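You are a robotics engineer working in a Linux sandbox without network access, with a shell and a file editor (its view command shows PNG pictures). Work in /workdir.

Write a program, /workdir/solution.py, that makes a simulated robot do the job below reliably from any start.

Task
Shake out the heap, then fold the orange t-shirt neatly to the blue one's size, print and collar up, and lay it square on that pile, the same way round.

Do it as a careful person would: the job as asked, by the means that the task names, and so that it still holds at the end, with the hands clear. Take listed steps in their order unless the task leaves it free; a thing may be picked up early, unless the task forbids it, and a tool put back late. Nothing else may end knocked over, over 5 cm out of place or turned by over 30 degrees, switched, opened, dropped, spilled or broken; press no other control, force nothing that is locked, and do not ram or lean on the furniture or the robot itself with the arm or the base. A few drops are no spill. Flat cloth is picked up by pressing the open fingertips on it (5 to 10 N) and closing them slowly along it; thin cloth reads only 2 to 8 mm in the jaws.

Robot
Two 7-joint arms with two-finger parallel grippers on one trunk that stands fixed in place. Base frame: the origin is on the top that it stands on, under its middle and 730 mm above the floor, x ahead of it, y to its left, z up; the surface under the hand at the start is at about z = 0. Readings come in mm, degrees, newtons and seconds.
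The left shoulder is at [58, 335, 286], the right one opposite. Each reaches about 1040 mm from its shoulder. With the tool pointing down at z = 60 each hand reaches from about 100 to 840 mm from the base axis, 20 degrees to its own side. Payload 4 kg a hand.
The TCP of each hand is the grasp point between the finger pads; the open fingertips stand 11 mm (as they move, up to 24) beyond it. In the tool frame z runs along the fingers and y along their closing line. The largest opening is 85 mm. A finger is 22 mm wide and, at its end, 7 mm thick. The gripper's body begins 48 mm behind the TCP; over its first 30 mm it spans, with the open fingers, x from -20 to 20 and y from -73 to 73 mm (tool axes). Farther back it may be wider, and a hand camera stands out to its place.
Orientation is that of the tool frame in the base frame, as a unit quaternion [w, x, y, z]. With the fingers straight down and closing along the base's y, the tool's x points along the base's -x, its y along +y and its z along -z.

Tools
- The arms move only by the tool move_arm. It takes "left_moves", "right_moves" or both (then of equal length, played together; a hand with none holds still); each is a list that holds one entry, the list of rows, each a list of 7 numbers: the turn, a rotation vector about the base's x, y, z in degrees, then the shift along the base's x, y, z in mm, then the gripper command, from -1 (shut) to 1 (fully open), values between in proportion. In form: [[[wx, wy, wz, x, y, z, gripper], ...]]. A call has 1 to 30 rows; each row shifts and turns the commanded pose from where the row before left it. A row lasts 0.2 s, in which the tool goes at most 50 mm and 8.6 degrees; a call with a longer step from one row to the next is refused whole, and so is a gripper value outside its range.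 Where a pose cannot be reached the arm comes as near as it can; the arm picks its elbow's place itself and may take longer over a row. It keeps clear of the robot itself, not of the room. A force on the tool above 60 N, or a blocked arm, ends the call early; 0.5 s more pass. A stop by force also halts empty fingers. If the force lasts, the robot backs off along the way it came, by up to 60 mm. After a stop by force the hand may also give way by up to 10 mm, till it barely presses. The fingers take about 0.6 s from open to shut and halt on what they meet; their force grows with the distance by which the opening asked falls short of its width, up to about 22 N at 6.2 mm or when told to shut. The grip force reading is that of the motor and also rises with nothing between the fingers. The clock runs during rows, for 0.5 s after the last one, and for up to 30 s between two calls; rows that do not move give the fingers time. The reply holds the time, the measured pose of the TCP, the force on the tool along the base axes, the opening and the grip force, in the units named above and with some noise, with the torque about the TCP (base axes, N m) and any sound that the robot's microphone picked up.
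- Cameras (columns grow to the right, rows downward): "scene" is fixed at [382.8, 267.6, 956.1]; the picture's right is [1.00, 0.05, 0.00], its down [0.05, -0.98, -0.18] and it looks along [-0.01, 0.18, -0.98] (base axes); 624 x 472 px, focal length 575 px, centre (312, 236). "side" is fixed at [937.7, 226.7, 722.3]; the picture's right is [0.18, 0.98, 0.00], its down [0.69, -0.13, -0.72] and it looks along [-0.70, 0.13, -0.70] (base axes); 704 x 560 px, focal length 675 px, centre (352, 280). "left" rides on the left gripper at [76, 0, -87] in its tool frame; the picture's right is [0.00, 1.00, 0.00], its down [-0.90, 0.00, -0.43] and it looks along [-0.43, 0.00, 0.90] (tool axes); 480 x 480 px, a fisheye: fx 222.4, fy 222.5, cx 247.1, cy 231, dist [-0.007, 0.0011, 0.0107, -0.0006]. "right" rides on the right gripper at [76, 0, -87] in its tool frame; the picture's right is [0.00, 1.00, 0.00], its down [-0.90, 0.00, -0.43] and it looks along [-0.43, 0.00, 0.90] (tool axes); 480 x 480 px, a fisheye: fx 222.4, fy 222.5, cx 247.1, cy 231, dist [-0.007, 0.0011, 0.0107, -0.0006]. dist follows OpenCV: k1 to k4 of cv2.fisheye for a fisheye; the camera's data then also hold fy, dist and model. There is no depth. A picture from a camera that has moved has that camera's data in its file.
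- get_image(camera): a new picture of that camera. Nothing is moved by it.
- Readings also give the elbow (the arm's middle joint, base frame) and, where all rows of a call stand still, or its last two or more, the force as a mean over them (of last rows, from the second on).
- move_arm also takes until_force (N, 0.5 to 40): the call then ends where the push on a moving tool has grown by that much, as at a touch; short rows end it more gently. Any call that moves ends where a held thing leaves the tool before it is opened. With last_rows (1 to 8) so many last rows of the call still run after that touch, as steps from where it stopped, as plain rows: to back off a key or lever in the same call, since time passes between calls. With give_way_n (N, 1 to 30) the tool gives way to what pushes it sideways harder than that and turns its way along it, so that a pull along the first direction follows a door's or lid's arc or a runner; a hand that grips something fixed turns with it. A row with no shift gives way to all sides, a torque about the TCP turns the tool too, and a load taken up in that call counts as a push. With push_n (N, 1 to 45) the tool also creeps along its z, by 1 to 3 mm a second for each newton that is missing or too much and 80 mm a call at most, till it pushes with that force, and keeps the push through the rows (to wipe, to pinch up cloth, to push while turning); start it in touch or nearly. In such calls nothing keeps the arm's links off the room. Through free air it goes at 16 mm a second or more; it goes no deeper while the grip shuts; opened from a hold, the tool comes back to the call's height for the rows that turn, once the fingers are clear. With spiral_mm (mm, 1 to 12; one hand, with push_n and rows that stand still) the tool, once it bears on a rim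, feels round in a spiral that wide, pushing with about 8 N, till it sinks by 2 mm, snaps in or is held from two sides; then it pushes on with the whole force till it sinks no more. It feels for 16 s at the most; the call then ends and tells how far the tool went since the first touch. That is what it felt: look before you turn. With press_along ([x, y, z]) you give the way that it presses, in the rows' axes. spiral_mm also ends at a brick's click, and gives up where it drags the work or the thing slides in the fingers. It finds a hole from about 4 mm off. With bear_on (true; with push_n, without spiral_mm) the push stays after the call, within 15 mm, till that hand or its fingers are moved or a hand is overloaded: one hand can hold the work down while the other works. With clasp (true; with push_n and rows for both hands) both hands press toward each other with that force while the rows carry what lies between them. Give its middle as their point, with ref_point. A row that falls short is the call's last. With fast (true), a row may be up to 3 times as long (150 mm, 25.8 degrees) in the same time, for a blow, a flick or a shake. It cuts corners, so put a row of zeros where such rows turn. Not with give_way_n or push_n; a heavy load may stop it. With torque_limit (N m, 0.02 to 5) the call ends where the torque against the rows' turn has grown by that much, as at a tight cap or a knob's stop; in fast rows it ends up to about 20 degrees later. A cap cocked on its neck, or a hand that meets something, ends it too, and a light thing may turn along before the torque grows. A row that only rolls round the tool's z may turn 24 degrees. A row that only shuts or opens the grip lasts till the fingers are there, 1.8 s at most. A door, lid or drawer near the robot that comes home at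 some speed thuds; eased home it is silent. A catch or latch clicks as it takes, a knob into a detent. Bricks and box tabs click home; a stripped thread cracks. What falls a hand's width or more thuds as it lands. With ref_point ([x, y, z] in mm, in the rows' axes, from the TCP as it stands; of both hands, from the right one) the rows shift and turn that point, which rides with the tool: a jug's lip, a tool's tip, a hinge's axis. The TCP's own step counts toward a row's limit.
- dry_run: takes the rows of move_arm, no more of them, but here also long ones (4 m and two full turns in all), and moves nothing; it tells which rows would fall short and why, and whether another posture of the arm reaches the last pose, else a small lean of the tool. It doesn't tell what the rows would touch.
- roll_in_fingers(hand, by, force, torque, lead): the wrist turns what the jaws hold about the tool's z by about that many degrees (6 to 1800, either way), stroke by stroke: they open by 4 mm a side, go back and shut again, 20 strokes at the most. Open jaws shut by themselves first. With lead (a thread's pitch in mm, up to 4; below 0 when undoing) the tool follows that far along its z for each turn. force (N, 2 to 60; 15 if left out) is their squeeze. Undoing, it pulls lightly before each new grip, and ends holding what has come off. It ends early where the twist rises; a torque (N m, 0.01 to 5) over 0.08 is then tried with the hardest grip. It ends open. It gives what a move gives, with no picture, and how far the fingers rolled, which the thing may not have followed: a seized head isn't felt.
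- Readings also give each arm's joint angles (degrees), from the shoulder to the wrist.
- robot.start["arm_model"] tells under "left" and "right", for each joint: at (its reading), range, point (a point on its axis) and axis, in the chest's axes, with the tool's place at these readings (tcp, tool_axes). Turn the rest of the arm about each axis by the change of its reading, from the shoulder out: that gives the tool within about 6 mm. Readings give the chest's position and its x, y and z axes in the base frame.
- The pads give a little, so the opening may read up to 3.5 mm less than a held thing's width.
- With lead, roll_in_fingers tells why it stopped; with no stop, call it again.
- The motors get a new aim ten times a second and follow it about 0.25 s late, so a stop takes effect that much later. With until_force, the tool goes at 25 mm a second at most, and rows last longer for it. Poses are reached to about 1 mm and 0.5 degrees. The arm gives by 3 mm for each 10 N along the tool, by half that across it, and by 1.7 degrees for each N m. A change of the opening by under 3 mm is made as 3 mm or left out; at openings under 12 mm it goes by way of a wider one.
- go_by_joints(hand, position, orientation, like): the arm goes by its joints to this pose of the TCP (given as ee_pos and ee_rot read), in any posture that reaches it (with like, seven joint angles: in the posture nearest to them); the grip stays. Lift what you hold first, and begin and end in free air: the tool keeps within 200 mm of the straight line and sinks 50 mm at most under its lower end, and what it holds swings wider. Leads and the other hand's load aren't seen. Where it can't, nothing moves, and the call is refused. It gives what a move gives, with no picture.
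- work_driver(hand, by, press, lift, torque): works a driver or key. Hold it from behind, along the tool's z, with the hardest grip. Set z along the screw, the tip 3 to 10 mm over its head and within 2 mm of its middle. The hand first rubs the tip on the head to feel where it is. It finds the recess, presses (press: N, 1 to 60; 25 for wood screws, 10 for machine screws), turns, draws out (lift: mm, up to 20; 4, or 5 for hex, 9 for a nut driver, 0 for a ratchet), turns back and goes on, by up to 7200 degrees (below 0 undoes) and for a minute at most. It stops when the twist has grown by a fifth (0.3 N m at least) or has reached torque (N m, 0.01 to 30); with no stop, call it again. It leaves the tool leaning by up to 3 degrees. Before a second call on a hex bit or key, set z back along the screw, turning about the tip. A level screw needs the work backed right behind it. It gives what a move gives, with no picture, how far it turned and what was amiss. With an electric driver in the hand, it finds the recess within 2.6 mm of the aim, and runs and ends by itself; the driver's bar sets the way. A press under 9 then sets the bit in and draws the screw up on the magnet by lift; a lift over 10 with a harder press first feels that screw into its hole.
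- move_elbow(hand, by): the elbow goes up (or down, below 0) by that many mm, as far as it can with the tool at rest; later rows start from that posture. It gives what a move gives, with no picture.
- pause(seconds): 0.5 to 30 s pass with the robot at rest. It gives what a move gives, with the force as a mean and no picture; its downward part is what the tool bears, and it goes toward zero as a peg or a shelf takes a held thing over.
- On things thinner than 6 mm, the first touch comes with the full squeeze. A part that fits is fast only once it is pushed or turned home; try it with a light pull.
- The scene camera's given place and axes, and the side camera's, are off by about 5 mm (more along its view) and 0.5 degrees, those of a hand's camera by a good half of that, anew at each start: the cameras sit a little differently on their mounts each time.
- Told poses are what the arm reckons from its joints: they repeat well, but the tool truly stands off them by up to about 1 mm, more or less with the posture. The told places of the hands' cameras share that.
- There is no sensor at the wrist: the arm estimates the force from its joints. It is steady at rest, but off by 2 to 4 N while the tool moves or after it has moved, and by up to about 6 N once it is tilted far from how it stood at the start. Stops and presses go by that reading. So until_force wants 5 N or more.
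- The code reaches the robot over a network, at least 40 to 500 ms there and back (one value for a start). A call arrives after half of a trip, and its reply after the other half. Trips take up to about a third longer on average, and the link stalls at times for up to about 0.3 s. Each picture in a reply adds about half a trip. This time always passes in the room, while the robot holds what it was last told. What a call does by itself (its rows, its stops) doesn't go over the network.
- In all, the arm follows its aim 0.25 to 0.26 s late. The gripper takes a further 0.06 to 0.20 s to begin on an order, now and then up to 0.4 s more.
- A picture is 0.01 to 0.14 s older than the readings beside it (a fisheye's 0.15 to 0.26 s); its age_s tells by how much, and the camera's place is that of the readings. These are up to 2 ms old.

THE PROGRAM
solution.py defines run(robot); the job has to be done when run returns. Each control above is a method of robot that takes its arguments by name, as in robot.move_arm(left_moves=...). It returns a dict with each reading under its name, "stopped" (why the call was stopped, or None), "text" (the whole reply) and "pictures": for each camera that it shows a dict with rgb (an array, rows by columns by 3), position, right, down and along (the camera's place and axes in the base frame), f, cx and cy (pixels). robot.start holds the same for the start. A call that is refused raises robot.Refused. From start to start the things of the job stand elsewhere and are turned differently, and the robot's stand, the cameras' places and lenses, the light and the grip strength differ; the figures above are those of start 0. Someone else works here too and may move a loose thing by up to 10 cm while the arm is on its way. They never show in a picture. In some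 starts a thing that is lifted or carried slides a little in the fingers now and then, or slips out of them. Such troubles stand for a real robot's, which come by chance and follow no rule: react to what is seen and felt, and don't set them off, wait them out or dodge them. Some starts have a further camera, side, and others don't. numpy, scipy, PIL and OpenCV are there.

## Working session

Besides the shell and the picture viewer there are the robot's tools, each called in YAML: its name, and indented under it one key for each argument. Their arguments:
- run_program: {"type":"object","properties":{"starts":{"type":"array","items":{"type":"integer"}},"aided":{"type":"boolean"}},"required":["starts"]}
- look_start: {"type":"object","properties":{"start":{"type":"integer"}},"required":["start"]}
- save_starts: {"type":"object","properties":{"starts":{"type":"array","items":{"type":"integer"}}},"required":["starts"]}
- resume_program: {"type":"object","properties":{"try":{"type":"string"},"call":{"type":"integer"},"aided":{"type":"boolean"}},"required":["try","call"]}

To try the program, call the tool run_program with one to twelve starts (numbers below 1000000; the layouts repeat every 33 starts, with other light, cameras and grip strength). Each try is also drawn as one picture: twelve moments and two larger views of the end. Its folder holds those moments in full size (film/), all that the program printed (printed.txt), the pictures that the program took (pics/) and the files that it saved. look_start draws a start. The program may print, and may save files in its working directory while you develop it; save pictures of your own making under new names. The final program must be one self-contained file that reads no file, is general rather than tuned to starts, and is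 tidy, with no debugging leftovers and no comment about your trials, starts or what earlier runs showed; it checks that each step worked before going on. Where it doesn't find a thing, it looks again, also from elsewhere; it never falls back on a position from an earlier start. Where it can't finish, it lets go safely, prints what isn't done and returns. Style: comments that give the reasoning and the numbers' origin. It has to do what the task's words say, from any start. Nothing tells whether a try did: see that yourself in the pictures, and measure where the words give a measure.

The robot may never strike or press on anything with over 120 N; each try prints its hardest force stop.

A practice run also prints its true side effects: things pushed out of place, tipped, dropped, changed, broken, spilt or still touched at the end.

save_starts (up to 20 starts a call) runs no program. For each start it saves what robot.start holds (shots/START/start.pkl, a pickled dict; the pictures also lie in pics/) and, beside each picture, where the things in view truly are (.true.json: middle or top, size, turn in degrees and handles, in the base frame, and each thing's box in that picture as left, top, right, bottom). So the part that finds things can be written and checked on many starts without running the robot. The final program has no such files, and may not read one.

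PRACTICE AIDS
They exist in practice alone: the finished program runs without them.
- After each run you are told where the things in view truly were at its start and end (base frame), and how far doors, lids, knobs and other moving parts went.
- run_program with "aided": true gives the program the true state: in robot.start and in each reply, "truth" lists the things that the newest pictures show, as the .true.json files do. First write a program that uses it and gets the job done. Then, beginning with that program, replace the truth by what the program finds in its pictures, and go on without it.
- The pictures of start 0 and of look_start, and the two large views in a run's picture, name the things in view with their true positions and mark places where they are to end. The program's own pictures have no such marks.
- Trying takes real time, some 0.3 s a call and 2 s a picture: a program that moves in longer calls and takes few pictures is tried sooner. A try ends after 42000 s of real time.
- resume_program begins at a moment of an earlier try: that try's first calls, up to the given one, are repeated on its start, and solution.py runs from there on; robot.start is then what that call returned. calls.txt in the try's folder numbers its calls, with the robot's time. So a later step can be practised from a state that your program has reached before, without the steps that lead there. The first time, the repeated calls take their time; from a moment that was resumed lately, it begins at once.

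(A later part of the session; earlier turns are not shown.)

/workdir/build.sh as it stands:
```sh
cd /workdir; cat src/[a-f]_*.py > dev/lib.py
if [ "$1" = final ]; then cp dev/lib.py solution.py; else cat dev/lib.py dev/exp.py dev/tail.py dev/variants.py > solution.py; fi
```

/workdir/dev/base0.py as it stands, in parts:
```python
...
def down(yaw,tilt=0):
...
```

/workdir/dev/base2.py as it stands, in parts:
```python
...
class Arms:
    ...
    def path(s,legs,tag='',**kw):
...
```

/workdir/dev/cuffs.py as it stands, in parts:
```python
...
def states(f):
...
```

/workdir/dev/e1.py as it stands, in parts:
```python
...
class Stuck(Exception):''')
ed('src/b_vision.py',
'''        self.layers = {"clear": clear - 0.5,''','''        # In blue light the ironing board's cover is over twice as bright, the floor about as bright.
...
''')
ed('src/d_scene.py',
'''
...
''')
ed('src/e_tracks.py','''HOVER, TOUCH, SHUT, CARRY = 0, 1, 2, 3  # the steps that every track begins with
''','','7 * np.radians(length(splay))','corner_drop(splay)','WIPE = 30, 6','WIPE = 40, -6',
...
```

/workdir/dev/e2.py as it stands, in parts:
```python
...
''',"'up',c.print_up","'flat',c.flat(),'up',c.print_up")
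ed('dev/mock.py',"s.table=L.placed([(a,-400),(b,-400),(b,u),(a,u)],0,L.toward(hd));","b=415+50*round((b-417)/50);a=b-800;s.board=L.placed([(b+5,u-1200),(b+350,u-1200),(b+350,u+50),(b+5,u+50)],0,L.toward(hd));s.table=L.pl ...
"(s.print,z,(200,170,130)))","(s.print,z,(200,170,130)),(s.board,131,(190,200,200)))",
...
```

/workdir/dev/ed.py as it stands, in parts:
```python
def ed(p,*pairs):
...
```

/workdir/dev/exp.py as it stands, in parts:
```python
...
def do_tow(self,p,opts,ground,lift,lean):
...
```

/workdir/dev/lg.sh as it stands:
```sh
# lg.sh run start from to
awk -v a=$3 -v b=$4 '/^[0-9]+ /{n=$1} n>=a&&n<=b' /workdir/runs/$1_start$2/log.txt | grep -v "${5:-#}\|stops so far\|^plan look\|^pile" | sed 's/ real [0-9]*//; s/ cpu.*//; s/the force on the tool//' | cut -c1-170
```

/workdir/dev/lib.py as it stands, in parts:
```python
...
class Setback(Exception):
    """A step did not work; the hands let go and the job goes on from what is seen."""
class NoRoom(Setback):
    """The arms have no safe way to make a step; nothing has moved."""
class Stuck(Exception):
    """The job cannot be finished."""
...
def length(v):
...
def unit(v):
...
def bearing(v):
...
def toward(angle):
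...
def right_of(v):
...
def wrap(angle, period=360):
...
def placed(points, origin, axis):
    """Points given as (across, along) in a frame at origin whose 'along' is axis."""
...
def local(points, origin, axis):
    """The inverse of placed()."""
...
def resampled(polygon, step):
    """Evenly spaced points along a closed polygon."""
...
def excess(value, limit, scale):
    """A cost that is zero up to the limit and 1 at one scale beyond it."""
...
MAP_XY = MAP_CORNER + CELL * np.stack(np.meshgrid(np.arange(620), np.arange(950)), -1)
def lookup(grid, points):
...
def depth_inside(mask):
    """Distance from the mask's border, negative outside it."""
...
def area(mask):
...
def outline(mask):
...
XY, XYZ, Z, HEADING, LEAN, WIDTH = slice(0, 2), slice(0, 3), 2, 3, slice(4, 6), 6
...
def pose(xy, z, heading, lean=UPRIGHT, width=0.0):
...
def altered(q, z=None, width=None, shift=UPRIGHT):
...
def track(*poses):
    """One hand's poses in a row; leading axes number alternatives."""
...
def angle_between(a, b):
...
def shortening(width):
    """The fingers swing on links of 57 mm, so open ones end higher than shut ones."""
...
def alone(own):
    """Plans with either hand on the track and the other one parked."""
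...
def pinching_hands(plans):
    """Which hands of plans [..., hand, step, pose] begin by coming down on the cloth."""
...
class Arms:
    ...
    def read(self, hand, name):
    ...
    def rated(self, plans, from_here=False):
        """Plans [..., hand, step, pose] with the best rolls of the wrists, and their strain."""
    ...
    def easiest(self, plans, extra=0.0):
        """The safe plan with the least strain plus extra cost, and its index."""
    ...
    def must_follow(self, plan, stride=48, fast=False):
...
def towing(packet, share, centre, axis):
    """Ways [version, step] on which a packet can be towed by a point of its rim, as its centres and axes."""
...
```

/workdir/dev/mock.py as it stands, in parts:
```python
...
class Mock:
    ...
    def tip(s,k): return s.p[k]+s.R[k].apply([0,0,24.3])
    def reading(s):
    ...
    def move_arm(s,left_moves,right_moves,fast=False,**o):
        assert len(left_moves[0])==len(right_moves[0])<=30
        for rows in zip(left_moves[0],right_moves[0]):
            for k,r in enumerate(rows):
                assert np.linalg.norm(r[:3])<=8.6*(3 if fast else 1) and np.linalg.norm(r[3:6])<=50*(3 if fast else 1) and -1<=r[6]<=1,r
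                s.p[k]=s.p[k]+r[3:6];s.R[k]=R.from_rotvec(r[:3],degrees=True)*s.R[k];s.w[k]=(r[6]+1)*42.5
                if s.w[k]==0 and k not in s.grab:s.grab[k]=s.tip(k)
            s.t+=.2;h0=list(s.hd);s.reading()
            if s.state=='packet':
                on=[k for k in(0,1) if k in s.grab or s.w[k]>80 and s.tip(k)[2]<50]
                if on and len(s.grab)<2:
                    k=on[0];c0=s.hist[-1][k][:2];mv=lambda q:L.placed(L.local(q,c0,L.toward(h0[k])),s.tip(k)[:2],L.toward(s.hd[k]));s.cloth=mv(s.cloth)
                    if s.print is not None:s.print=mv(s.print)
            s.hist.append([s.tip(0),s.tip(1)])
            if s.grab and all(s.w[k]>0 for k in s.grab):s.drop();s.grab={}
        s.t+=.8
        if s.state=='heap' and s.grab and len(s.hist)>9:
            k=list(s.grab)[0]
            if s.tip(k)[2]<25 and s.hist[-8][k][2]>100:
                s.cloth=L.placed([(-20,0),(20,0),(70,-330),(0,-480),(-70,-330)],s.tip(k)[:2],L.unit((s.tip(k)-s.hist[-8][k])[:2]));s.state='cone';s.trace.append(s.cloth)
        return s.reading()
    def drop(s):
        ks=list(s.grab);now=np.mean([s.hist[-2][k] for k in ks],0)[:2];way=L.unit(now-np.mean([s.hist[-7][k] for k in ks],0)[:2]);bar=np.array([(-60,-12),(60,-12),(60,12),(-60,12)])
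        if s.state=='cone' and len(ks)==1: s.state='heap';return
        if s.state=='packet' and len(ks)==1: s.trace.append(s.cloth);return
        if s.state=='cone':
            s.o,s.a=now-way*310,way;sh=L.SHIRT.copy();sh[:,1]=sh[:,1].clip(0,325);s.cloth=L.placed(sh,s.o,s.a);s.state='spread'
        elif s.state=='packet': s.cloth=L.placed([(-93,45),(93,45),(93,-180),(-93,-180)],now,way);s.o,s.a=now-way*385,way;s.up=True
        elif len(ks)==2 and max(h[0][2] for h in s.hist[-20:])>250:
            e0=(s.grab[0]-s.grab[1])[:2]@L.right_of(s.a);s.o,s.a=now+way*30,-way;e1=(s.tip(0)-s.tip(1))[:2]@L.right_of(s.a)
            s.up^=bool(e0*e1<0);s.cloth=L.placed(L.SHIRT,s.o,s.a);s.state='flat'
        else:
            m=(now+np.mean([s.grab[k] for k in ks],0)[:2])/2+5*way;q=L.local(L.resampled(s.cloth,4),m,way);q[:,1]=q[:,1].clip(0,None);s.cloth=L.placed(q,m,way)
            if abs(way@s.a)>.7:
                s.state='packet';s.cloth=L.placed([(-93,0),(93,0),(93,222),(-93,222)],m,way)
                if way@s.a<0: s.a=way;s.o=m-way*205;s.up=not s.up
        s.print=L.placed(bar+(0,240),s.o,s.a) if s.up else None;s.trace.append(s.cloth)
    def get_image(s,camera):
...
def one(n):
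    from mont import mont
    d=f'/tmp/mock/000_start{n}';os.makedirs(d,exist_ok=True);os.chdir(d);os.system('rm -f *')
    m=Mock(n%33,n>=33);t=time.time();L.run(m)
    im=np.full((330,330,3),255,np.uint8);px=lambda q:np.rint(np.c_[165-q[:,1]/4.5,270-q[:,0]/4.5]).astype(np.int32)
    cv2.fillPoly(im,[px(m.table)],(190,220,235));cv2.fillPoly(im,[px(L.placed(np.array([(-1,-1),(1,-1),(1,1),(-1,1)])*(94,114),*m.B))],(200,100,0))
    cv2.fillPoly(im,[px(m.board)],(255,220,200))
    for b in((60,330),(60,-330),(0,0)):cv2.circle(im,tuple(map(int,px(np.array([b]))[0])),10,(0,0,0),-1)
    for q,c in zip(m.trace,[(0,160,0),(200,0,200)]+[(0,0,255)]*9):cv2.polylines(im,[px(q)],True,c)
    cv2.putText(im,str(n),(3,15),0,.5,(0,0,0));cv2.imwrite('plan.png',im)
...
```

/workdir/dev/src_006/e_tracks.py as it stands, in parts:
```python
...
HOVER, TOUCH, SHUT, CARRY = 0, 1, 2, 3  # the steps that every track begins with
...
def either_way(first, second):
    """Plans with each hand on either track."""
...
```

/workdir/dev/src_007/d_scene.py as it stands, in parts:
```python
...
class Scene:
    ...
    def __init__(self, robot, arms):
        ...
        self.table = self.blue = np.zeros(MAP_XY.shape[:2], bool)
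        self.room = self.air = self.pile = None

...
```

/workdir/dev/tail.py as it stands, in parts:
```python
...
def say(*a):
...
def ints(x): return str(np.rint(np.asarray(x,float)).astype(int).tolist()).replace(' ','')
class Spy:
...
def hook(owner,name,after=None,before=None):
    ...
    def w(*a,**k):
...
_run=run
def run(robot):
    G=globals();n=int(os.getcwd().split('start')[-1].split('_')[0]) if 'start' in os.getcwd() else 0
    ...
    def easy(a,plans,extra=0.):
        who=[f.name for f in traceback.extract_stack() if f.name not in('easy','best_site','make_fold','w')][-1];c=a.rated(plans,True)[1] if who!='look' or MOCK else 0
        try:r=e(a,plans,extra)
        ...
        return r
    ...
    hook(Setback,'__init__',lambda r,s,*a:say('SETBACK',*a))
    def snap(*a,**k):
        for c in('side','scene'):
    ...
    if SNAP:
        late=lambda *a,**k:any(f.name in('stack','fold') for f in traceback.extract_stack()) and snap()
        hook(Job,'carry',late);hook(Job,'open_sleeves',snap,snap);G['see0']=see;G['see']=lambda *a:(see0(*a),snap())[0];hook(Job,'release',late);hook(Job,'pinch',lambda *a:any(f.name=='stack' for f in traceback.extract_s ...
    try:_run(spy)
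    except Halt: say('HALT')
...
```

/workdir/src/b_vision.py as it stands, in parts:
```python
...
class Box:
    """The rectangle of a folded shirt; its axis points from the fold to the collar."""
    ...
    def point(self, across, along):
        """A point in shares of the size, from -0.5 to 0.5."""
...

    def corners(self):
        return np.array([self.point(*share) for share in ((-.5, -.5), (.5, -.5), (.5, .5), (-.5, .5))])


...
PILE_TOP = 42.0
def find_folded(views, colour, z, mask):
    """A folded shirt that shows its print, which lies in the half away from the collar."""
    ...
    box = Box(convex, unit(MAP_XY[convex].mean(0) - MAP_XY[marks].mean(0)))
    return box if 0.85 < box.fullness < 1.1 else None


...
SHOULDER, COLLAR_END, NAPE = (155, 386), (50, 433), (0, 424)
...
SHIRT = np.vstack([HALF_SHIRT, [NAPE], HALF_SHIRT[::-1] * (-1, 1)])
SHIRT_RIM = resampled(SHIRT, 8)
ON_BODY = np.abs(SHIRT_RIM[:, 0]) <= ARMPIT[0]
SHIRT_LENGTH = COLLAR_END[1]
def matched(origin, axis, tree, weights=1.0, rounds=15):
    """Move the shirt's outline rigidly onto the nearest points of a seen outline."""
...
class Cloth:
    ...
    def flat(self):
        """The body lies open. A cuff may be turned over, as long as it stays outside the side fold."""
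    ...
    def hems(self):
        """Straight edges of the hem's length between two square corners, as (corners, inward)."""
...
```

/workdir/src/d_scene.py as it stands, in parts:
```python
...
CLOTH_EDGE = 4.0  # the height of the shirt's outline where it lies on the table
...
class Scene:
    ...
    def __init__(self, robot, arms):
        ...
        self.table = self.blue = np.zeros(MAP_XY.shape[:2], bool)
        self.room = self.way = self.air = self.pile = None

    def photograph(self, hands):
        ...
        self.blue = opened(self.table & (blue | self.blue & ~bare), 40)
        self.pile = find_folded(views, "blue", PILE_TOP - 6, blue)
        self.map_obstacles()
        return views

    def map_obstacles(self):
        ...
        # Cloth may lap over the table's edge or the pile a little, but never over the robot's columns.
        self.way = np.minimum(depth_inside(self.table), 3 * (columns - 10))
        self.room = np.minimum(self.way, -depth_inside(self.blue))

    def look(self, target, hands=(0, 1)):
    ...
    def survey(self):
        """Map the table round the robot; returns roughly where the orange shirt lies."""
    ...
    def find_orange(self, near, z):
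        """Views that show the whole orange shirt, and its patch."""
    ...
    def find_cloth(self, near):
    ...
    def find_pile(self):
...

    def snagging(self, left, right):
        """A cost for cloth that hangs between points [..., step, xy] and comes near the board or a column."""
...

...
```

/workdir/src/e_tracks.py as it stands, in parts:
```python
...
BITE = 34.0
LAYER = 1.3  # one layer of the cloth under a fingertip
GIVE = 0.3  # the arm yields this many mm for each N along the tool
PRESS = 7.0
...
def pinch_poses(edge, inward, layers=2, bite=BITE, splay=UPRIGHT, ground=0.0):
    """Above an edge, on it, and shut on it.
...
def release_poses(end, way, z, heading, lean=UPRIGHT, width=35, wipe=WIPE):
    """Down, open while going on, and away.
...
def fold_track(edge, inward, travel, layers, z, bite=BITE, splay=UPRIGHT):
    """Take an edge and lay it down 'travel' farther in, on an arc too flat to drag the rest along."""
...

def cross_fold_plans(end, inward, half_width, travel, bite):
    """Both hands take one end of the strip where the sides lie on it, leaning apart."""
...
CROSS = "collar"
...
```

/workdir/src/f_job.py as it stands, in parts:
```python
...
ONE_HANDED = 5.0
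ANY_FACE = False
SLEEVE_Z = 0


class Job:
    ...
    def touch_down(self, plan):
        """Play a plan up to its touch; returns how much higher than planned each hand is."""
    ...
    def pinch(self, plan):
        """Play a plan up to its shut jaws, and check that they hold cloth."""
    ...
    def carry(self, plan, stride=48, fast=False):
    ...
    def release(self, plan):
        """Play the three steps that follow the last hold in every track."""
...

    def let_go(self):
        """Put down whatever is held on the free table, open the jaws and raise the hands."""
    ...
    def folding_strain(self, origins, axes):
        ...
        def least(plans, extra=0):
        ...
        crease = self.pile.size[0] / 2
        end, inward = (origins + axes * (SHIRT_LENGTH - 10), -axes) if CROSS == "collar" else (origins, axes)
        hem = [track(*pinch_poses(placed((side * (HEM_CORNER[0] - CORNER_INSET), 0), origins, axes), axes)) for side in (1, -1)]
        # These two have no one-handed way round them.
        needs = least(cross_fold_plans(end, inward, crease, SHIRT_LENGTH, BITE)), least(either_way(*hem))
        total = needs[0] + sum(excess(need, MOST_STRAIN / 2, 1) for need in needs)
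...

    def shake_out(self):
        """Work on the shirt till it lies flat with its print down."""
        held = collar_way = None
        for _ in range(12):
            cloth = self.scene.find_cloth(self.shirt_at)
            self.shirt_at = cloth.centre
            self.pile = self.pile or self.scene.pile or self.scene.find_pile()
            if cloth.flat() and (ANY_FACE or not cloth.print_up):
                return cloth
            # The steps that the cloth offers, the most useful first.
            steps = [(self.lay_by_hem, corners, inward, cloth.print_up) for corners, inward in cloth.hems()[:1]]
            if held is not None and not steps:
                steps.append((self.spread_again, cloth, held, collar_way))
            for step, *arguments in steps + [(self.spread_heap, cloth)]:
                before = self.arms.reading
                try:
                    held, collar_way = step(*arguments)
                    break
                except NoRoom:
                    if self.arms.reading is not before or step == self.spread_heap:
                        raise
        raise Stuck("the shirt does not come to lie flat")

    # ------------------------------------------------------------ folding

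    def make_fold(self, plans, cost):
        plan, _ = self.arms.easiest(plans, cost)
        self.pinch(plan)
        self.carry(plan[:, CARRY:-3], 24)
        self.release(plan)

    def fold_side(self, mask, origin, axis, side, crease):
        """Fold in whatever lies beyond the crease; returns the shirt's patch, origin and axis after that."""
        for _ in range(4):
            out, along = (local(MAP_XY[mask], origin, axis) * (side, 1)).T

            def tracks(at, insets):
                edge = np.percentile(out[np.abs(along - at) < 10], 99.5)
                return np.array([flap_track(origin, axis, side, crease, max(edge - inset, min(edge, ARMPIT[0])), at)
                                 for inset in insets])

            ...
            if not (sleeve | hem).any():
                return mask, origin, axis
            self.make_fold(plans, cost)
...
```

```bash
cd /workdir/dev; sed -n 175,180p ../runs/008_start14/calls.txt | cut -c1-400; sh lg.sh 008 14 164 186 '#q' | grep -v "snap\|photograph" | uniq | cut -c1-200; sh lg.sh 008 17 117 138 '#q' | grep -v "snap\|photograph" | uniq | cut -c1-200
```

```text
175 335.1 s move_arm
176 335.4 s get_image
177 335.8 s get_image
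178 339.0 s move_arm
179 339.2 s get_image
180 339.6 s get_image
167 pinch.touch_down [11] t 321.2 | [285,77] z68.3 F[0,-1,0] w60.0 | [400,-491] z384.3 F[-1,2,-3] w45.2 
    #T [[160,-72,6],[236,-170,8],[239,-28,19],[238,19,14]] [192,-121,2] {'top_z': 39.0, 'lies_open': 0.29}
168 pinch.touch_down [10] t 324.0 | [286,76] z23.7 F[1,0,8] w60.8 | [400,-491] z384.4 F[-1,2,-3] w45.2 
    #T [[160,-70,6],[236,-169,8],[240,-27,21],[239,20,13]] [192,-120,2] {'top_z': 38.0, 'lies_open': 0.29}
169 do_tow.pinch [9] t 326.6 | [282,49] z30.5 F[2,4,8] w6.8 | [400,-491] z384.4 F[-1,2,-3] w45.2 
    #T [[160,-67,6],[236,-168,8],[240,-27,21],[240,19,15]] [192,-119,2] {'top_z': 38.0, 'lies_open': 0.28}
172 do_tow.carry [15] t 331.1 | [407,196] z104.7 F[-1,-2,-1] w6.5 | [400,-491] z384.4 F[-1,2,-3] w45.2 
    #T [[256,150,6],[287,28,8],[342,152,24],[360,193,37]] [265,90,2] {'top_z': 96.0, 'lies_open': 0.26}
175 do_tow.carry [12] t 335.1 | [582,288] z84.3 F[-2,-2,0] w6.1 | [400,-491] z384.4 F[-1,2,-3] w45.2 
    #T [[408,277,49],[388,156,46],[491,258,63],[520,292,54]] [387,217,43] {'top_z': 76.0, 'lies_open': 0.29}
178 do_tow.release [11] t 339.0 | [630,320] z175.0 F[1,0,0] w45.2 | [400,-491] z384.4 F[-1,2,-3] w45.2 
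    #T [[409,279,50],[389,155,46],[490,257,63],[520,290,55]] [387,217,43] {'top_z': 73.0, 'lies_open': 0.29}
181 find_orange.look [7] t 343.0 | [428,249] z401.4 F[1,-1,-1] w45.2 | [446,29] z392.1 F[-1,0,-3] w45.2 
    ! right hand out of reach, approached as far as the arm can: row 7 (row 7: joint 1 at its end (1 is at the shoulder); short by 29.0 mm and 4.0 degrees)
    #T [[409,279,50],[389,155,46],[490,257,63],[520,290,55]] [387,217,43] {'top_z': 73.0, 'lies_open': 0.29}
182 raise_elbow.go_by_joints right[35,22,0,66,0,82,4] t 350.3 | [428,250] z401.4 F[1,-1,-1] w45.2 | [446,29] z393.0 F[-1,2,-3] w45.2 
    #T [[409,279,50],[389,155,46],[490,257,63],[520,290,55]] [387,217,43] {'top_z': 73.0, 'lies_open': 0.29}
box 184 [493,220] 174 [201,214] out 6 full 0.96
RESULT off [-15,8] turn 3 [201,214] out 6 full 0.96
END t 350.3 {'name': 'orange t-shirt', 'centre': [504.0, 219.0, 52.0], 'corners': [[392.0, 125.0, 44.0], [586.0, 113.0, 57.0], [606.0, 302.0, 58.0], [415.0, 329.0, 52.0]]
120 pinch.touch_down [11] t 250.1 | [349,251] z69.1 F[-1,0,1] w60.5 | [400,-490] z383.7 F[-1,0,1] w45.2 
    #T [[190,186,18],[205,50,20],[286,165,18],[275,208,9]] [187,96,2] {'top_z': 47.0, 'lies_open': 0.29}
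121 pinch.touch_down [10] t 252.9 | [349,251] z23.7 F[0,0,7] w60.9 | [400,-490] z383.7 F[-1,0,1] w45.2 
    #T [[192,192,19],[205,51,19],[286,166,18],[276,208,9]] [187,96,2] {'top_z': 41.0, 'lies_open': 0.29}
122 do_tow.pinch [9] t 255.5 | [337,228] z30.8 F[2,5,11] w8.5 | [400,-490] z383.7 F[-2,0,1] w45.2 
    #T [[195,195,16],[206,52,19],[287,166,19],[276,205,9]] [187,96,2] {'top_z': 42.0, 'lies_open': 0.28}
125 do_tow.carry [16] t 260.4 | [347,391] z125.6 F[0,-1,1] w7.5 | [400,-490] z383.7 F[-2,0,1] w45.2 
    #T [[250,313,18],[325,198,19],[338,316,46],[307,349,59]] [285,226,2] {'top_z': 130.0, 'lies_open': 0.24}
128 do_tow.carry [12] t 264.6 | [307,556] z85.3 F[0,-2,1] w7.5 | [400,-490] z383.7 F[-2,0,1] w45.2 
    #T [[247,420,55],[361,334,33],[325,465,61],[289,491,53]] [318,346,43] {'top_z': 91.0, 'lies_open': 0.28}
131 do_tow.release [11] t 268.6 | [300,614] z175.7 F[0,1,-1] w44.9 | [400,-490] z383.8 F[-2,0,1] w45.2 
    #T [[242,433,53],[361,336,32],[325,466,59],[286,497,53]] [318,349,43] {'top_z': 80.0, 'lies_open': 0.3}
134 find_orange.look [10] t 272.9 | [249,424] z402.7 F[0,1,-2] w44.9 | [342,282] z392.5 F[0,3,0] w45.2 
    #T [[242,433,53],[361,336,32],[325,466,59],[286,497,53]] [318,349,43] {'top_z': 80.0, 'lies_open': 0.3}
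135 raise_elbow.go_by_joints right[58,39,0,39,0,84,5] t 275.8 | [249,424] z402.5 F[0,1,-2] w44.9 | [342,281] z393.0 F[-1,2,1] w45.2 
    #T [[242,433,53],[361,336,32],[325,466,59],[286,497,53]] [318,349,43] {'top_z': 80.0, 'lies_open': 0.3}
box 137 [333,459] -113 [196,226] out 7 full 0.93
RESULT off [-14,-10] turn 14 [196,226] out 7 full 0.93
OP nudge 7
plan do_slide [0,0,0] 0/1
slide by [-17,0] turn -14
```

```bash
cd /workdir/dev; cat > fit.py <<'EOF'
import numpy as np,lib as L,re,types
from cuffs import states
for s,n0,sh in((14,164,(.5,-.5)),(17,117,(.5,-.5)),(23,127,(.5,-.5)),(19,175,(-.5,-.5))):
    f=f'../runs/008_start{s}/log.txt';log=open(f).read()
    B=[(int(m[1]),np.array(eval(m[2]),float),float(m[3]),np.array(eval(m[4]),float),m.end()) for m in re.finditer(r'box (\d+) (\S+) (\S+) (\S+)',log)]
    i=[b[0] for b in B].index(n0);b0,b1=B[i],B[i+1];m=re.search(r'RESULT off (\S+) turn (\S+)',log[b1[4]:]);a=L.toward(np.array(b1[2]-float(m[2])));c=b1[1]-L.placed(eval(m[1]),0,a)
    seg=log[b0[4]:b1[4]];H=[(int(m[1]),np.array(eval(m[2] if float(m[3])<20 else m[4]),float)) for m in re.finditer(r'(\d+) do_tow.(?:pinch|carry).*?\| (\S+) .*? w(\S+) \| (\S+)',seg)]
    p=types.SimpleNamespace(size=b0[3],centre=b0[1],axis=L.toward(np.array(b0[2])));cs,As=L.towing(p,sh,c,a);off=p.size*sh;P=L.placed(off-L.unit(off)*50,cs,As)
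    k=L.length(P[:,4]-H[1][1]).argmin();P=P[k];S={x[0]:x for x in states(f) if not isinstance(x,str)}
    def rot(n):
        A,Bq=[np.vstack([S[j][2][:,:2],S[j][3][:2],dict(H)[j]]) for j in(H[0][0],n)];A=A-A.mean(0);Bq=Bq-Bq.mean(0);return np.degrees(np.arctan2((A[:,0]*Bq[:,1]-A[:,1]*Bq[:,0]).sum(),(A*Bq).sum()))
    d0=L.bearing(L.placed(off,0,p.axis));print(s,'miss %.0f'%L.length(P[4]-H[1][1]),'hand dirs',np.rint(L.wrap(L.bearing(np.diff(P,axis=0))-d0)),'len',np.rint(L.length(np.diff(P,axis=0))),'\n  seen mid %.0f end %.0f box %.0f'%(rot(H[1][0]),rot(H[2][0]),L.wrap(b1[2]-b0[2])),end=' ')
    for l in(60,80,100,125,153,180):
        ax=P[0]-l*L.toward(d0);o=[]
        for j in range(8):
            for t in np.linspace(0,1,21)[1:]:
                h=P[j]+(P[j+1]-P[j])*t;ax=h-l*L.unit(h-ax)
            o.append(L.wrap(L.bearing(h-ax)-d0))
        print('| %d: %.0f %.0f'%(l,o[3],o[7]),end=' ')
    print()
EOF
python3 fit.py
```

```text
14 miss 0 hand dirs [-21. -28. -35. -41. -47. -53. -57. -61.] len [51. 50. 50. 49. 49. 50. 50. 51.] 
  seen mid -24 end -42 box -45 | 60: -36 -58 | 80: -33 -56 | 100: -30 -54 | 125: -27 -51 | 153: -24 -48 | 180: -22 -45 
17 miss 2 hand dirs [17. 23. 29. 34. 39. 43. 46. 48.] len [44. 43. 42. 42. 42. 42. 43. 44.] 
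  seen mid 28 end 50 box 50 | 60: 28 45 | 80: 25 43 | 100: 23 41 | 125: 20 39 | 153: 18 36 | 180: 16 33 
23 miss 0 hand dirs [-18.   3.  17.  32.  47.  61.  72.  79.] len [34. 38. 44. 49. 55. 61. 66. 74.] 
  seen mid 16 end 78 box 83 | 60: 21 75 | 80: 17 71 | 100: 15 68 | 125: 12 63 | 153: 10 58 | 180: 9 54 
19 miss 1 hand dirs [ -49.  -37.  -35.  -37.  -43.  -54.  -75. -116.] len [43. 43. 47. 49. 49. 47. 45. 56.] 
  seen mid -35 end -75 box -79 | 60: -35 -92 | 80: -33 -84 | 100: -31 -78 | 125: -28 -70 | 153: -26 -64 | 180: -24 -58 
```

```bash
cd /workdir; cp -r src dev/src_008; cp dev/exp.py dev/exp_008.py; grep -h -A0 "^tow\|^RESULT" runs/008_start14/log.txt runs/008_start19/log.txt | tr '\n' ';'; cat > /tmp/p1.py <<'EOF'
import sys;sys.path.insert(0,'/workdir/dev')
from ed import ed
ed('src/e_tracks.py',('def cross_fold_plans',None),'''# The collar's ends stand out, so the shoulders beside them are taken with a deeper bite.
SHOULDER_BITE = 45.0


def cross_fold_plans(end, inward, half_width, travel):
    """Both hands take the strip's collar end where the sides lie on it, leaning apart."""
    across = right_of(inward)
    return np.concatenate([either_way(*(fold_track(end + side * across * (half_width - 20), inward, travel, 4, 36,
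                                                   SHOULDER_BITE, across * (both_lean - side * 14)) for side in (1, -1)))
                           for both_lean in (0, -14, 14)])


# The packet's side is eight layers thick and takes a deeper bite.
PACKET_BITE, PACKET_LAYERS = 50.0, 8
TOW_LIFT, TOW_SLOPE, TOW_OVER = 70.0, 1.0, 8.0
HITCH, TRAIL = 0.0, 90.0


def tow_track(edge, outward, goal, way, grounds):
    """Take a packet by its side and draw it along 'way' till that side lies at goal.

    Onto the pile, the side is carried so high that its drooping corners clear the top.
    """
    grip = pinch_poses(edge, -outward, PACKET_LAYERS, PACKET_BITE, ground=grounds[0])
    heading = grip[SHUT][HEADING] + wrap(bearing(way) - bearing(outward))
    end = goal - way * (PACKET_BITE - TOW_OVER)
    high, low = PILE_TOP + (TOW_LIFT if grounds[1] else 25), grounds[1] + 20
    return track(*grip, altered(grip[SHUT], z=high, shift=15 * outward), pose(end - 150 * way, high, heading),
                 pose(end - TOW_SLOPE * (high - low) * way, high, heading),
                 *release_poses(end, way, low, heading, width=45, wipe=45))


def slide_track(routes, layers):
    """Press on cloth with wide open jaws and slide it along routes [..., step, (x, y, bearing)]."""
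    steps = pose(routes[..., XY], layers * LAYER - PRESS * GIVE - shortening(85), routes[..., 2], width=85)
    first, last = steps[..., :1, :], steps[..., -1:, :]
    return np.concatenate([altered(first, z=120), first, steps, altered(last, z=120)], -2)


def moved_plans(plans, start, goals):
    """Plans [goal, ...] for cloth that has been slid from start to goals, each (x, y, bearing)."""
    goals = goals.reshape((-1,) + (1,) * (plans.ndim - 1) + (3,))
    old, new = toward(start[2]), toward(goals[..., 2])
    moved = pose(placed(local(plans[..., XY], start[XY], old), goals[..., XY], new), plans[..., Z],
                 plans[..., HEADING] + goals[..., 2] - start[2], placed(local(plans[..., LEAN], 0, old), 0, new),
                 plans[..., WIDTH])
    return np.where(pinching_hands(plans)[..., None, None], moved, plans)


''')
ed('src/d_scene.py','''        self.pile = find_folded(views, "blue", PILE_TOP - 6, blue)
''','''        self.pile = find_folded(views, "blue", PILE_TOP - 6, blue)
        if self.pile:
            self.pile.size += 12  # the last 6 mm of that edge are too dark to show their colour
''','''    def snagging(''','''    def room_along(self, shape, routes):
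        """The least room round a shape that slides along routes [route, step, (x, y, bearing)]."""
        shares = np.linspace(0, 1, 13)[:, None, None, None]
        stands = (routes[:, :-1] + shares * np.diff(routes, axis=1))[..., None, :]
        return lookup(self.room, placed(shape, stands[..., XY], toward(stands[..., 2]))).min((0, 2, 3))

    def snagging(''',
'self.room = self.way = self.air','self.room = self.air',
'''        self.way = np.minimum(depth_inside(self.table), 3 * (columns - 10))
        self.room = np.minimum(self.way, -depth_inside(self.blue))
''','''        self.room = np.min([depth_inside(self.table), 3 * (columns - 10), -depth_inside(self.blue)], 0)
''')
ed('src/b_vision.py','''    return box if 0.85 < box.fullness < 1.1 else None
''','''    centred = abs(local(MAP_XY[marks].mean(0), box.centre, box.axis)[0]) < 22
    return box if centred and 0.85 < box.fullness < 1.1 else None
''','''    def corners(self):
        return np.array([self.point(*share) for share in ((-.5, -.5), (.5, -.5), (.5, .5), (-.5, .5))])
''','''    def shape(self):
        return self.size * [(-.5, -.5), (.5, -.5), (.5, .5), (-.5, .5)]

    def corners(self):
        return placed(self.shape(), self.centre, self.axis)
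''')
ed('src/f_job.py','ANY_FACE = False\nSLEEVE_Z = 0\n','''SWAY = 80.0
# The packet waits this far from the pile, for the green shirt sticks out under the blue one.
GAP = 45.0
TIME_LIMIT = 1200.0
''',
'''    def let_go(self):''','''    def slide(self, routes, cost, layers):
        """Slide the shirt under one hand along the easiest route; returns where that ends."""
        plan, (_, route) = self.arms.easiest(alone(slide_track(routes, layers)), cost)
        plan[:, CARRY:-1, Z] += self.touch_down(plan)[:, None]
        self.arms.must_follow(plan[:, CARRY:], [20] * (len(routes[route]) - 1) + [45])
        self.shirt_at = routes[route, -1, XY]
        return routes[route, -1]

    def let_go(self):''',
'''        end, inward = (origins + axes * (SHIRT_LENGTH - 10), -axes) if CROSS == "collar" else (origins, axes)
''','',
'least(cross_fold_plans(end, inward, crease, SHIRT_LENGTH, BITE)), least(either_way(*hem))',
'least(cross_fold_plans(origins + axes * NAPE[1], -axes, crease, 2 * self.pile.size[1])), least(either_way(*hem))',
('    def shake_out(self)','    def fold_side('),'''    def shake_out(self):
        """Work on the shirt till it has been laid flat with its print down."""
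        held = collar_way = None
        hem_lays = 0
        while self.arms.reading["time"] < TIME_LIMIT:
            cloth = self.scene.find_cloth(self.shirt_at)
            self.shirt_at = cloth.centre
            self.pile = self.pile or self.scene.pile or self.scene.find_pile()
            if cloth.flat() and not cloth.print_up and collar_way is not None:
                return cloth
            if area(cloth.mask & self.scene.blue) > 0.4 * area(cloth.mask):
                self.tow_off(cloth.mask)
                continue
            # The steps that the cloth offers, the most useful first. A tangle that three
            # layings by the hem have not undone sits in the hem itself.
            steps = [(self.lay_by_hem, *hem, cloth.print_up) for hem in cloth.hems()[:1] if hem_lays < 3 or cloth.flat()]
            if held is not None and not steps:
                steps.append((self.spread_again, cloth, held, collar_way))
            for step, *arguments in steps + [(self.spread_heap, cloth)]:
                before = self.arms.reading
                try:
                    held, collar_way = step(*arguments)
                    hem_lays = hem_lays + 1 if step == self.lay_by_hem else 0
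                    break
                except NoRoom:
                    if self.arms.reading is not before or step == self.spread_heap:
                        raise
        raise Stuck("the shirt is not folded, and the time is up")

    # ------------------------------------------------------------ folding

    def open_sleeves(self, cloth):
        """Cuffs get turned under as the shirt is laid down; they unroll when it slides away from them."""
        turned = [side for side in (1, -1) if lookup(cloth.depth, placed((side * 228, 318), cloth.origin, cloth.axis)) < -4]
        if not turned:
            return cloth
        if len(turned) == 1:
            sways = np.array([(0, start, start - 1, 0) for start in (0, 0.25, 0.5, 0.75, 1)]) * turned[0]
        else:
            sways = np.array([np.array([0, start, start - 1, start, 0]) * side for start in (0, 0.25, 0.5) for side in turned])
        routes = np.r_[cloth.centre, bearing(cloth.axis)] + SWAY * sways[..., None] * np.r_[right_of(cloth.axis), 0]
        room = self.scene.room_along(SHIRT_RIM[::3] - local(cloth.centre, cloth.origin, cloth.axis), routes)
        fits = room > -15
        if not fits.any():
            return cloth
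        with contextlib.suppress(NoRoom):
            self.slide(routes[fits], excess(30 - room[fits], 0, 10), 2)
            cloth = self.scene.find_cloth(cloth.centre)
        if not cloth.flat():
            raise Setback("the shirt no longer lies flat")
        return cloth

    def make_room(self, cloth, plans, cost):
        """Slide the shirt to where the arms can make one of the planned folds."""
        start = np.r_[MAP_XY[cloth.mask].mean(0), bearing(cloth.axis)]
        shifts = np.vstack([[0, 0], *(radius * toward(np.arange(0, 360, 45)) for radius in (45, 100))])
        goals = start + [(*shift, turn) for shift in shifts for turn in (-30, -15, 0, 15, 30)]
        routes = np.stack(np.broadcast_arrays(start, goals), 1)
        rim = resampled(outline(cloth.mask), 25)
        routes = routes[self.scene.room_along(local(rim, start[XY], cloth.axis), routes) > min(15, lookup(self.scene.room, rim).min() - 3)]
        ease = self.arms.rated(moved_plans(plans[..., [HOVER, TOUCH, SHUT, -2], :], start, routes[:, 1]))[1] + cost
        goal = self.slide(routes, ease.reshape(len(routes), -1).min(1) + length((routes[:, 1] - start) / (60, 60, 15)), 4)
        cloth.origin = placed(local(cloth.origin, start[XY], cloth.axis), goal[XY], toward(goal[2]))
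        cloth.axis = toward(goal[2])

    def make_fold(self, cloth, plans, cost=0.0):
        """Make the easiest of the folds, or else room for it; tells whether the fold was made."""
        try:
            plan, _ = self.arms.easiest(plans, cost)
        except NoRoom:
            self.make_room(cloth, plans, cost)
            return False
        self.pinch(plan)
        self.carry(plan[:, CARRY:-3], 24)
        self.release(plan)
        return True

''',
('    def fold_side(','            def tracks('),'''    def fold_side(self, cloth, side, crease):
        """Fold in whatever lies beyond the crease, and keep the cloth's patch, origin and axis up to date."""
        for _ in range(6):
            origin, axis = cloth.origin, cloth.axis
            out, along = (local(MAP_XY[cloth.mask], origin, axis) * (side, 1)).T

''',
('                return mask, origin, axis','def run(robot)'),'''                return
            self.make_fold(cloth, plans, cost)
            _, cloth.mask = self.scene.find_orange(self.shirt_at, 2 * CLOTH_EDGE)
            unfolded = (np.abs(SHIRT_RIM[:, 0]) < crease - 15) | (ON_BODY & (SHIRT_RIM[:, 0] < 0) & (side > 0))
            cloth.origin, cloth.axis = matched(cloth.origin, cloth.axis, cKDTree(outline(cloth.mask)), unfolded)
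        raise Setback("a side does not stay folded")

    def fold(self, cloth):
        """Fold the flat shirt to the pile's size; laying the collar half over the hem turns the print up."""
        cloth = self.open_sleeves(cloth)
        for side in (1, -1):
            self.fold_side(cloth, side, self.pile.size[0] / 2 - 2)
        for _ in range(3):
            strip = Box(cloth.mask, cloth.axis)
            plans = cross_fold_plans(strip.point(0, 0.5) - 8 * strip.axis, -strip.axis, strip.size[0] / 2, 2 * (self.pile.size[1] + 8))
            if self.make_fold(cloth, plans):
                self.shirt_at = strip.point(0, -0.3)
                return
            _, cloth.mask = self.scene.find_orange(self.shirt_at, 2 * CLOTH_EDGE)
        raise Setback("the arms have no room for the last fold")

    # ------------------------------------------------------------ stacking

    def find_packet(self, ground=0.0):
        """The folded shirt, which has to be neat."""
        views, mask = self.scene.find_orange(self.shirt_at, ground + 3 * CLOTH_EDGE)
        packet = find_folded(views, "orange", ground + 3 * CLOTH_EDGE, mask)
        if not packet or packet.sticks_out > 15 or np.abs(packet.size - self.pile.size).max() > 25:
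            raise Setback("the shirt is not folded neatly")
        return packet

    def tow_way(self):
        return toward(bearing(self.pile.axis) + 180 + TRAIL)

    def berth(self):
        """Where the packet's middle is before it is drawn onto the pile."""
        way = self.tow_way()
        return self.pile.centre - way * ((self.pile.size + GAP) / (np.abs(local(way, 0, self.pile.axis)) + 1e-9)).min()

    def at_berth(self, packet):
        aside, ahead = local(packet.centre, self.berth(), self.tow_way())
        return abs(aside) < 55 and -130 < ahead < 25 and angle_between(packet.axis, self.pile.axis) < 10

    def slide_to_berth(self, packet):
        """Slide the packet beside the pile, the same way round, or as far toward that as one hand can."""
        start, rim = np.r_[packet.centre, bearing(packet.axis)], resampled(packet.shape(), 25)
        turn = (bearing(self.pile.axis) - start[2]) % 360
        offsets = np.array(list(itertools.product((0, -40, 40), (0, -45, -100))))
        detours = np.vstack([[0, 0], *(radius * toward(np.arange(0, 360, 45)) for radius in (70, 150))])
        routes, costs = [], []
        for offset, angle, detour, along, turned in itertools.product(offsets, (turn, turn - 360), detours, (0, 0.5), (0, 0.5, 1)):
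            goal = placed(offset, self.berth(), self.tow_way())
            via = packet.centre + along * (goal - packet.centre) + detour
            routes.append([start, [*via, start[2] + turned * angle], [*goal, start[2] + angle]])
            costs.append(length(offset / (15, 50)))
        routes = np.array(routes)
        legs = np.abs(np.diff(routes, axis=1) / (200, 200, 60)).sum(-1)
        room = self.scene.room_along(rim, routes)
        costs = costs + legs.sum(1) + excess(GAP - room, 0, 10)
        fits = np.flatnonzero(room > min(22, lookup(self.scene.room, placed(rim, packet.centre, packet.axis)).min() - 3))
        if not len(fits):
            raise NoRoom("there is no free way to the pile")
        best = fits[costs[fits].argsort()[:150]]
        self.slide(np.concatenate([routes[best], routes[best][:, [0, 1, 1]]]),
                   np.r_[costs[best], costs[best] + 8 + 2 * legs[best, 1]], PACKET_LAYERS - 1)

    def tow(self, tracks):
        plan, _ = self.arms.easiest(alone(tracks))
        self.pinch(plan)
        self.carry(plan[:, CARRY:CARRY + 2], 20)
        self.carry(plan[:, CARRY + 2:CARRY + 3], 20)
        self.carry(plan[:, CARRY + 3:-3], 16)
        self.release(plan)

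    def tow_on(self, packet):
        hitch = packet.size * (0.5, HITCH)
        self.tow(tow_track(packet.point(0.5, HITCH), toward(bearing(packet.axis) + 180 + TRAIL),
                           placed(hitch, self.pile.centre, self.pile.axis), self.tow_way(), (0, PILE_TOP)))
        self.shirt_at = self.pile.centre

    def tow_off(self, mask):
        """Draw the shirt off the pile the way it came, by the part that lies on it."""
        way = -right_of(self.pile.axis)
        cells = MAP_XY[mask & self.scene.blue]
        aside, ahead = local(cells, MAP_XY[mask].mean(0), way).T
        edge = cells[(ahead - 3 * np.abs(aside)).argmax()]
        self.shirt_at = self.pile.centre + way * (self.pile.size[0] + GAP + 15)
        self.tow(tow_track(edge, way, self.shirt_at + way * self.pile.size[0] / 2, way, (PILE_TOP, 0)))

    def misfit(self, packet):
        """How far the packet's corners lie from the pile's edges."""
        return np.abs(local(packet.corners(), self.pile.centre, self.pile.axis) - self.pile.shape()).max()

    def stack(self):
        for limit in (16, 20, 25):
            for _ in range(5):
                packet = self.find_packet()
                self.pile = self.scene.find_pile()
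                if self.at_berth(packet):
                    break
                self.slide_to_berth(packet)
            else:
                raise Setback("the folded shirt does not get to the pile")
            self.tow_on(packet)
            packet = self.find_packet(PILE_TOP)
            if self.misfit(packet) < limit:
                return
            self.tow_off(packet.mask)
        raise Setback("the folded shirt does not come to lie square on the pile")

    def finish(self):
        self.shirt_at = self.scene.survey()
        while True:
            try:
                self.fold(self.shake_out())
                return self.stack()
            except Setback as setback:
                print(f"Starting over: {setback}.")
                self.let_go()


''')
ed('dev/mock.py',('''            if s.state=='packet':
                on=''','            s.hist.append'),'''            if s.state in('packet','flat'):
                on=[k for k in(0,1) if k in s.grab and s.state=='packet' or s.w[k]>80 and s.tip(k)[2]<20]
                if on and len(s.grab)<2:
                    k=on[0];c0=s.hist[-1][k][:2];mv=lambda q:L.placed(L.local(q,c0,L.toward(h0[k])),s.tip(k)[:2],L.toward(s.hd[k]));s.cloth=mv(s.cloth);s.o,s.a=mv(s.o),mv(s.o+s.a)-mv(s.o)
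                    if s.print is not None:s.print=mv(s.print)
                    if len(s.cloth)==len(L.SHIRT):s.cloth=L.placed(L.SHIRT,s.o,s.a)
''',"s.cloth=L.placed(L.SHIRT,s.o,s.a);s.state='flat'","s.cloth=L.placed(L.SHIRT.clip((-205,0),(205,999)),s.o,s.a);s.state='flat'",
"if s.up else None;s.trace","if s.up and s.state!='spread' else None;s.trace",
"t=time.time();L.run(m)","t=time.time();L.TIME_LIMIT=260;L.run(m)")
ed('dev/tail.py',("        late=lambda","    try:_run"),'''        late=lambda *a,**k:any(f.name in('stack',) for f in traceback.extract_stack()) and snap()
        hook(Job,'carry',late);hook(Job,'release',late);hook(Job,'fold',snap)
''',"('easy','best_site','make_fold','w')","('easy','best_site','make_fold','w','slide','tow')",
"    def snap(","    hook(Job,'misfit',lambda r,j,b:say('RESULT misfit %.0f off'%r,ints(local(b.centre,j.pile.centre,j.pile.axis)),'turn %.0f'%wrap(bearing(b.axis)-bearing(j.pile.axis)),ints(b.size),'out %.0f full %.2f'%(b.sticks_out,b.fullness)))\n    def snap(")
EOF
python3 /tmp/p1.py; echo > dev/exp.py; echo "VARIANTS={};CAP=400;SNAP=False" > dev/variants.py; sh build.sh; cd dev; OMP_NUM_THREADS=1 python3 mock.py "[0,33,14,47]"; grep -v "#\|^[0-9]\|^pile\|plan look" /tmp/mock/000_start33/log.txt | cut -c1-150
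```

```text
RESULT off [1,-4] turn 0 [201,214] out 4 full 0.96;--;RESULT off [7,-11] turn -9 [200,211] out 3 full 0.96;--;tow L by [-37,-257] turn 0 lean 0 cost 0.0;--;RESULT off [-14,0] turn 1 [204,210] out 4 full 0.96;--;RESULT off [-2,-4] turn 4 [201,214] out 4 full 0.96;--;tow FL by [235,286] turn -48 lean 0 cost 0.5;--;RESULT off [-15,8] turn 3 [201,214] out 6 full 0.96;--;RESULT off [1,3] turn 1 [177,219] out 5 full 0.96;--;RESULT off [-5,-2] turn -4 [178,211] out 4 full 0.97;--;RESULT off [-16,3] turn -14 [178,210] out 4 full 0.96;--;tow R by [-205,-160] turn 0 lean 0 cost 0.0;--;RESULT off [-5,2] turn 5 [178,220] out 4 full 0.95;--;RESULT off [-6,4] turn -10 [177,202] out 11 full 0.98;--;tow FR by [155,-276] turn -68 lean 0 cost 28.9;--;RESULT off [11,1] turn -11 [182,225] out 6 full 0.92;0 (45, -335, 465, 760) t189 cpu20 lay_b:5/24 fold_:0/11* fold:NO13 fold:6/6* tow_o:8/8
33 (45, -335, 465, 760) t189 cpu26 lay_b:5/24 lay_b:2/34 fold_:0/7*
14 (0, -385, 415, 714) t176 cpu19 lay_b:0/13 fold_:3/6 fold_:0/5* fold:5/5 slide:0/9 tow_o:5/5
47 (0, -385, 415, 714) t198 cpu27 lay_b:0/13 tow_o:9/9
variant {}
cloth 8 overlap 0.151 flat False up False [470,401] -31 hems 0
plan trail_out [0,0,5] 0/-31
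plan trail_plan [0,54] 0/0
cloth 16 overlap 0.268 flat False up False [188,-5] 53 hems 0
plan spread [0] 0/0
plan spread [0,44] 0/0
cloth 27 overlap 0.768 flat False up False [528,24] 141 hems 1
plan lay_by_hem [1,2] 5/24
   why arms 6@3.3
cloth 37 overlap 0.955 flat True up True [547,232] -150 hems 1
plan lay_by_hem [0,13] 2/34
cloth 47 overlap 0.953 flat True up False [190,62] 24 hems 1
plan fold_side [1,0] 0/0
plan fold_side [2,1] 0/7
box 63 [386,150] 24 [193,428] out 2 full 0.99
plan fold [4] 4/4
   why Rlean 3@1.0 arms 4@8.0
box 71 [247,87] -156 [186,223] out -0 full 0.99
plan slide_to_berth [1,0] 0/3
box 80 [441,291] -137 [186,223] out 0 full 0.99
plan tow_on [0] 4/4
   why Lobst 4@1.0
box 93 [272,473] -137 [189,226] out 0 full 0.99
RESULT misfit 10 off [7,0] turn -0 [189,226] out 0 full 0.99
END t 188.7 None None
```

```bash
cd /workdir/dev; OMP_NUM_THREADS=1 python3 mock.py "list(range(66))" > /tmp/mock.out 2>&1; echo done
```

```text
Still running in the background as job /tmp/bash_jobs.1000/8f507e38db72 (pid 6458).
```

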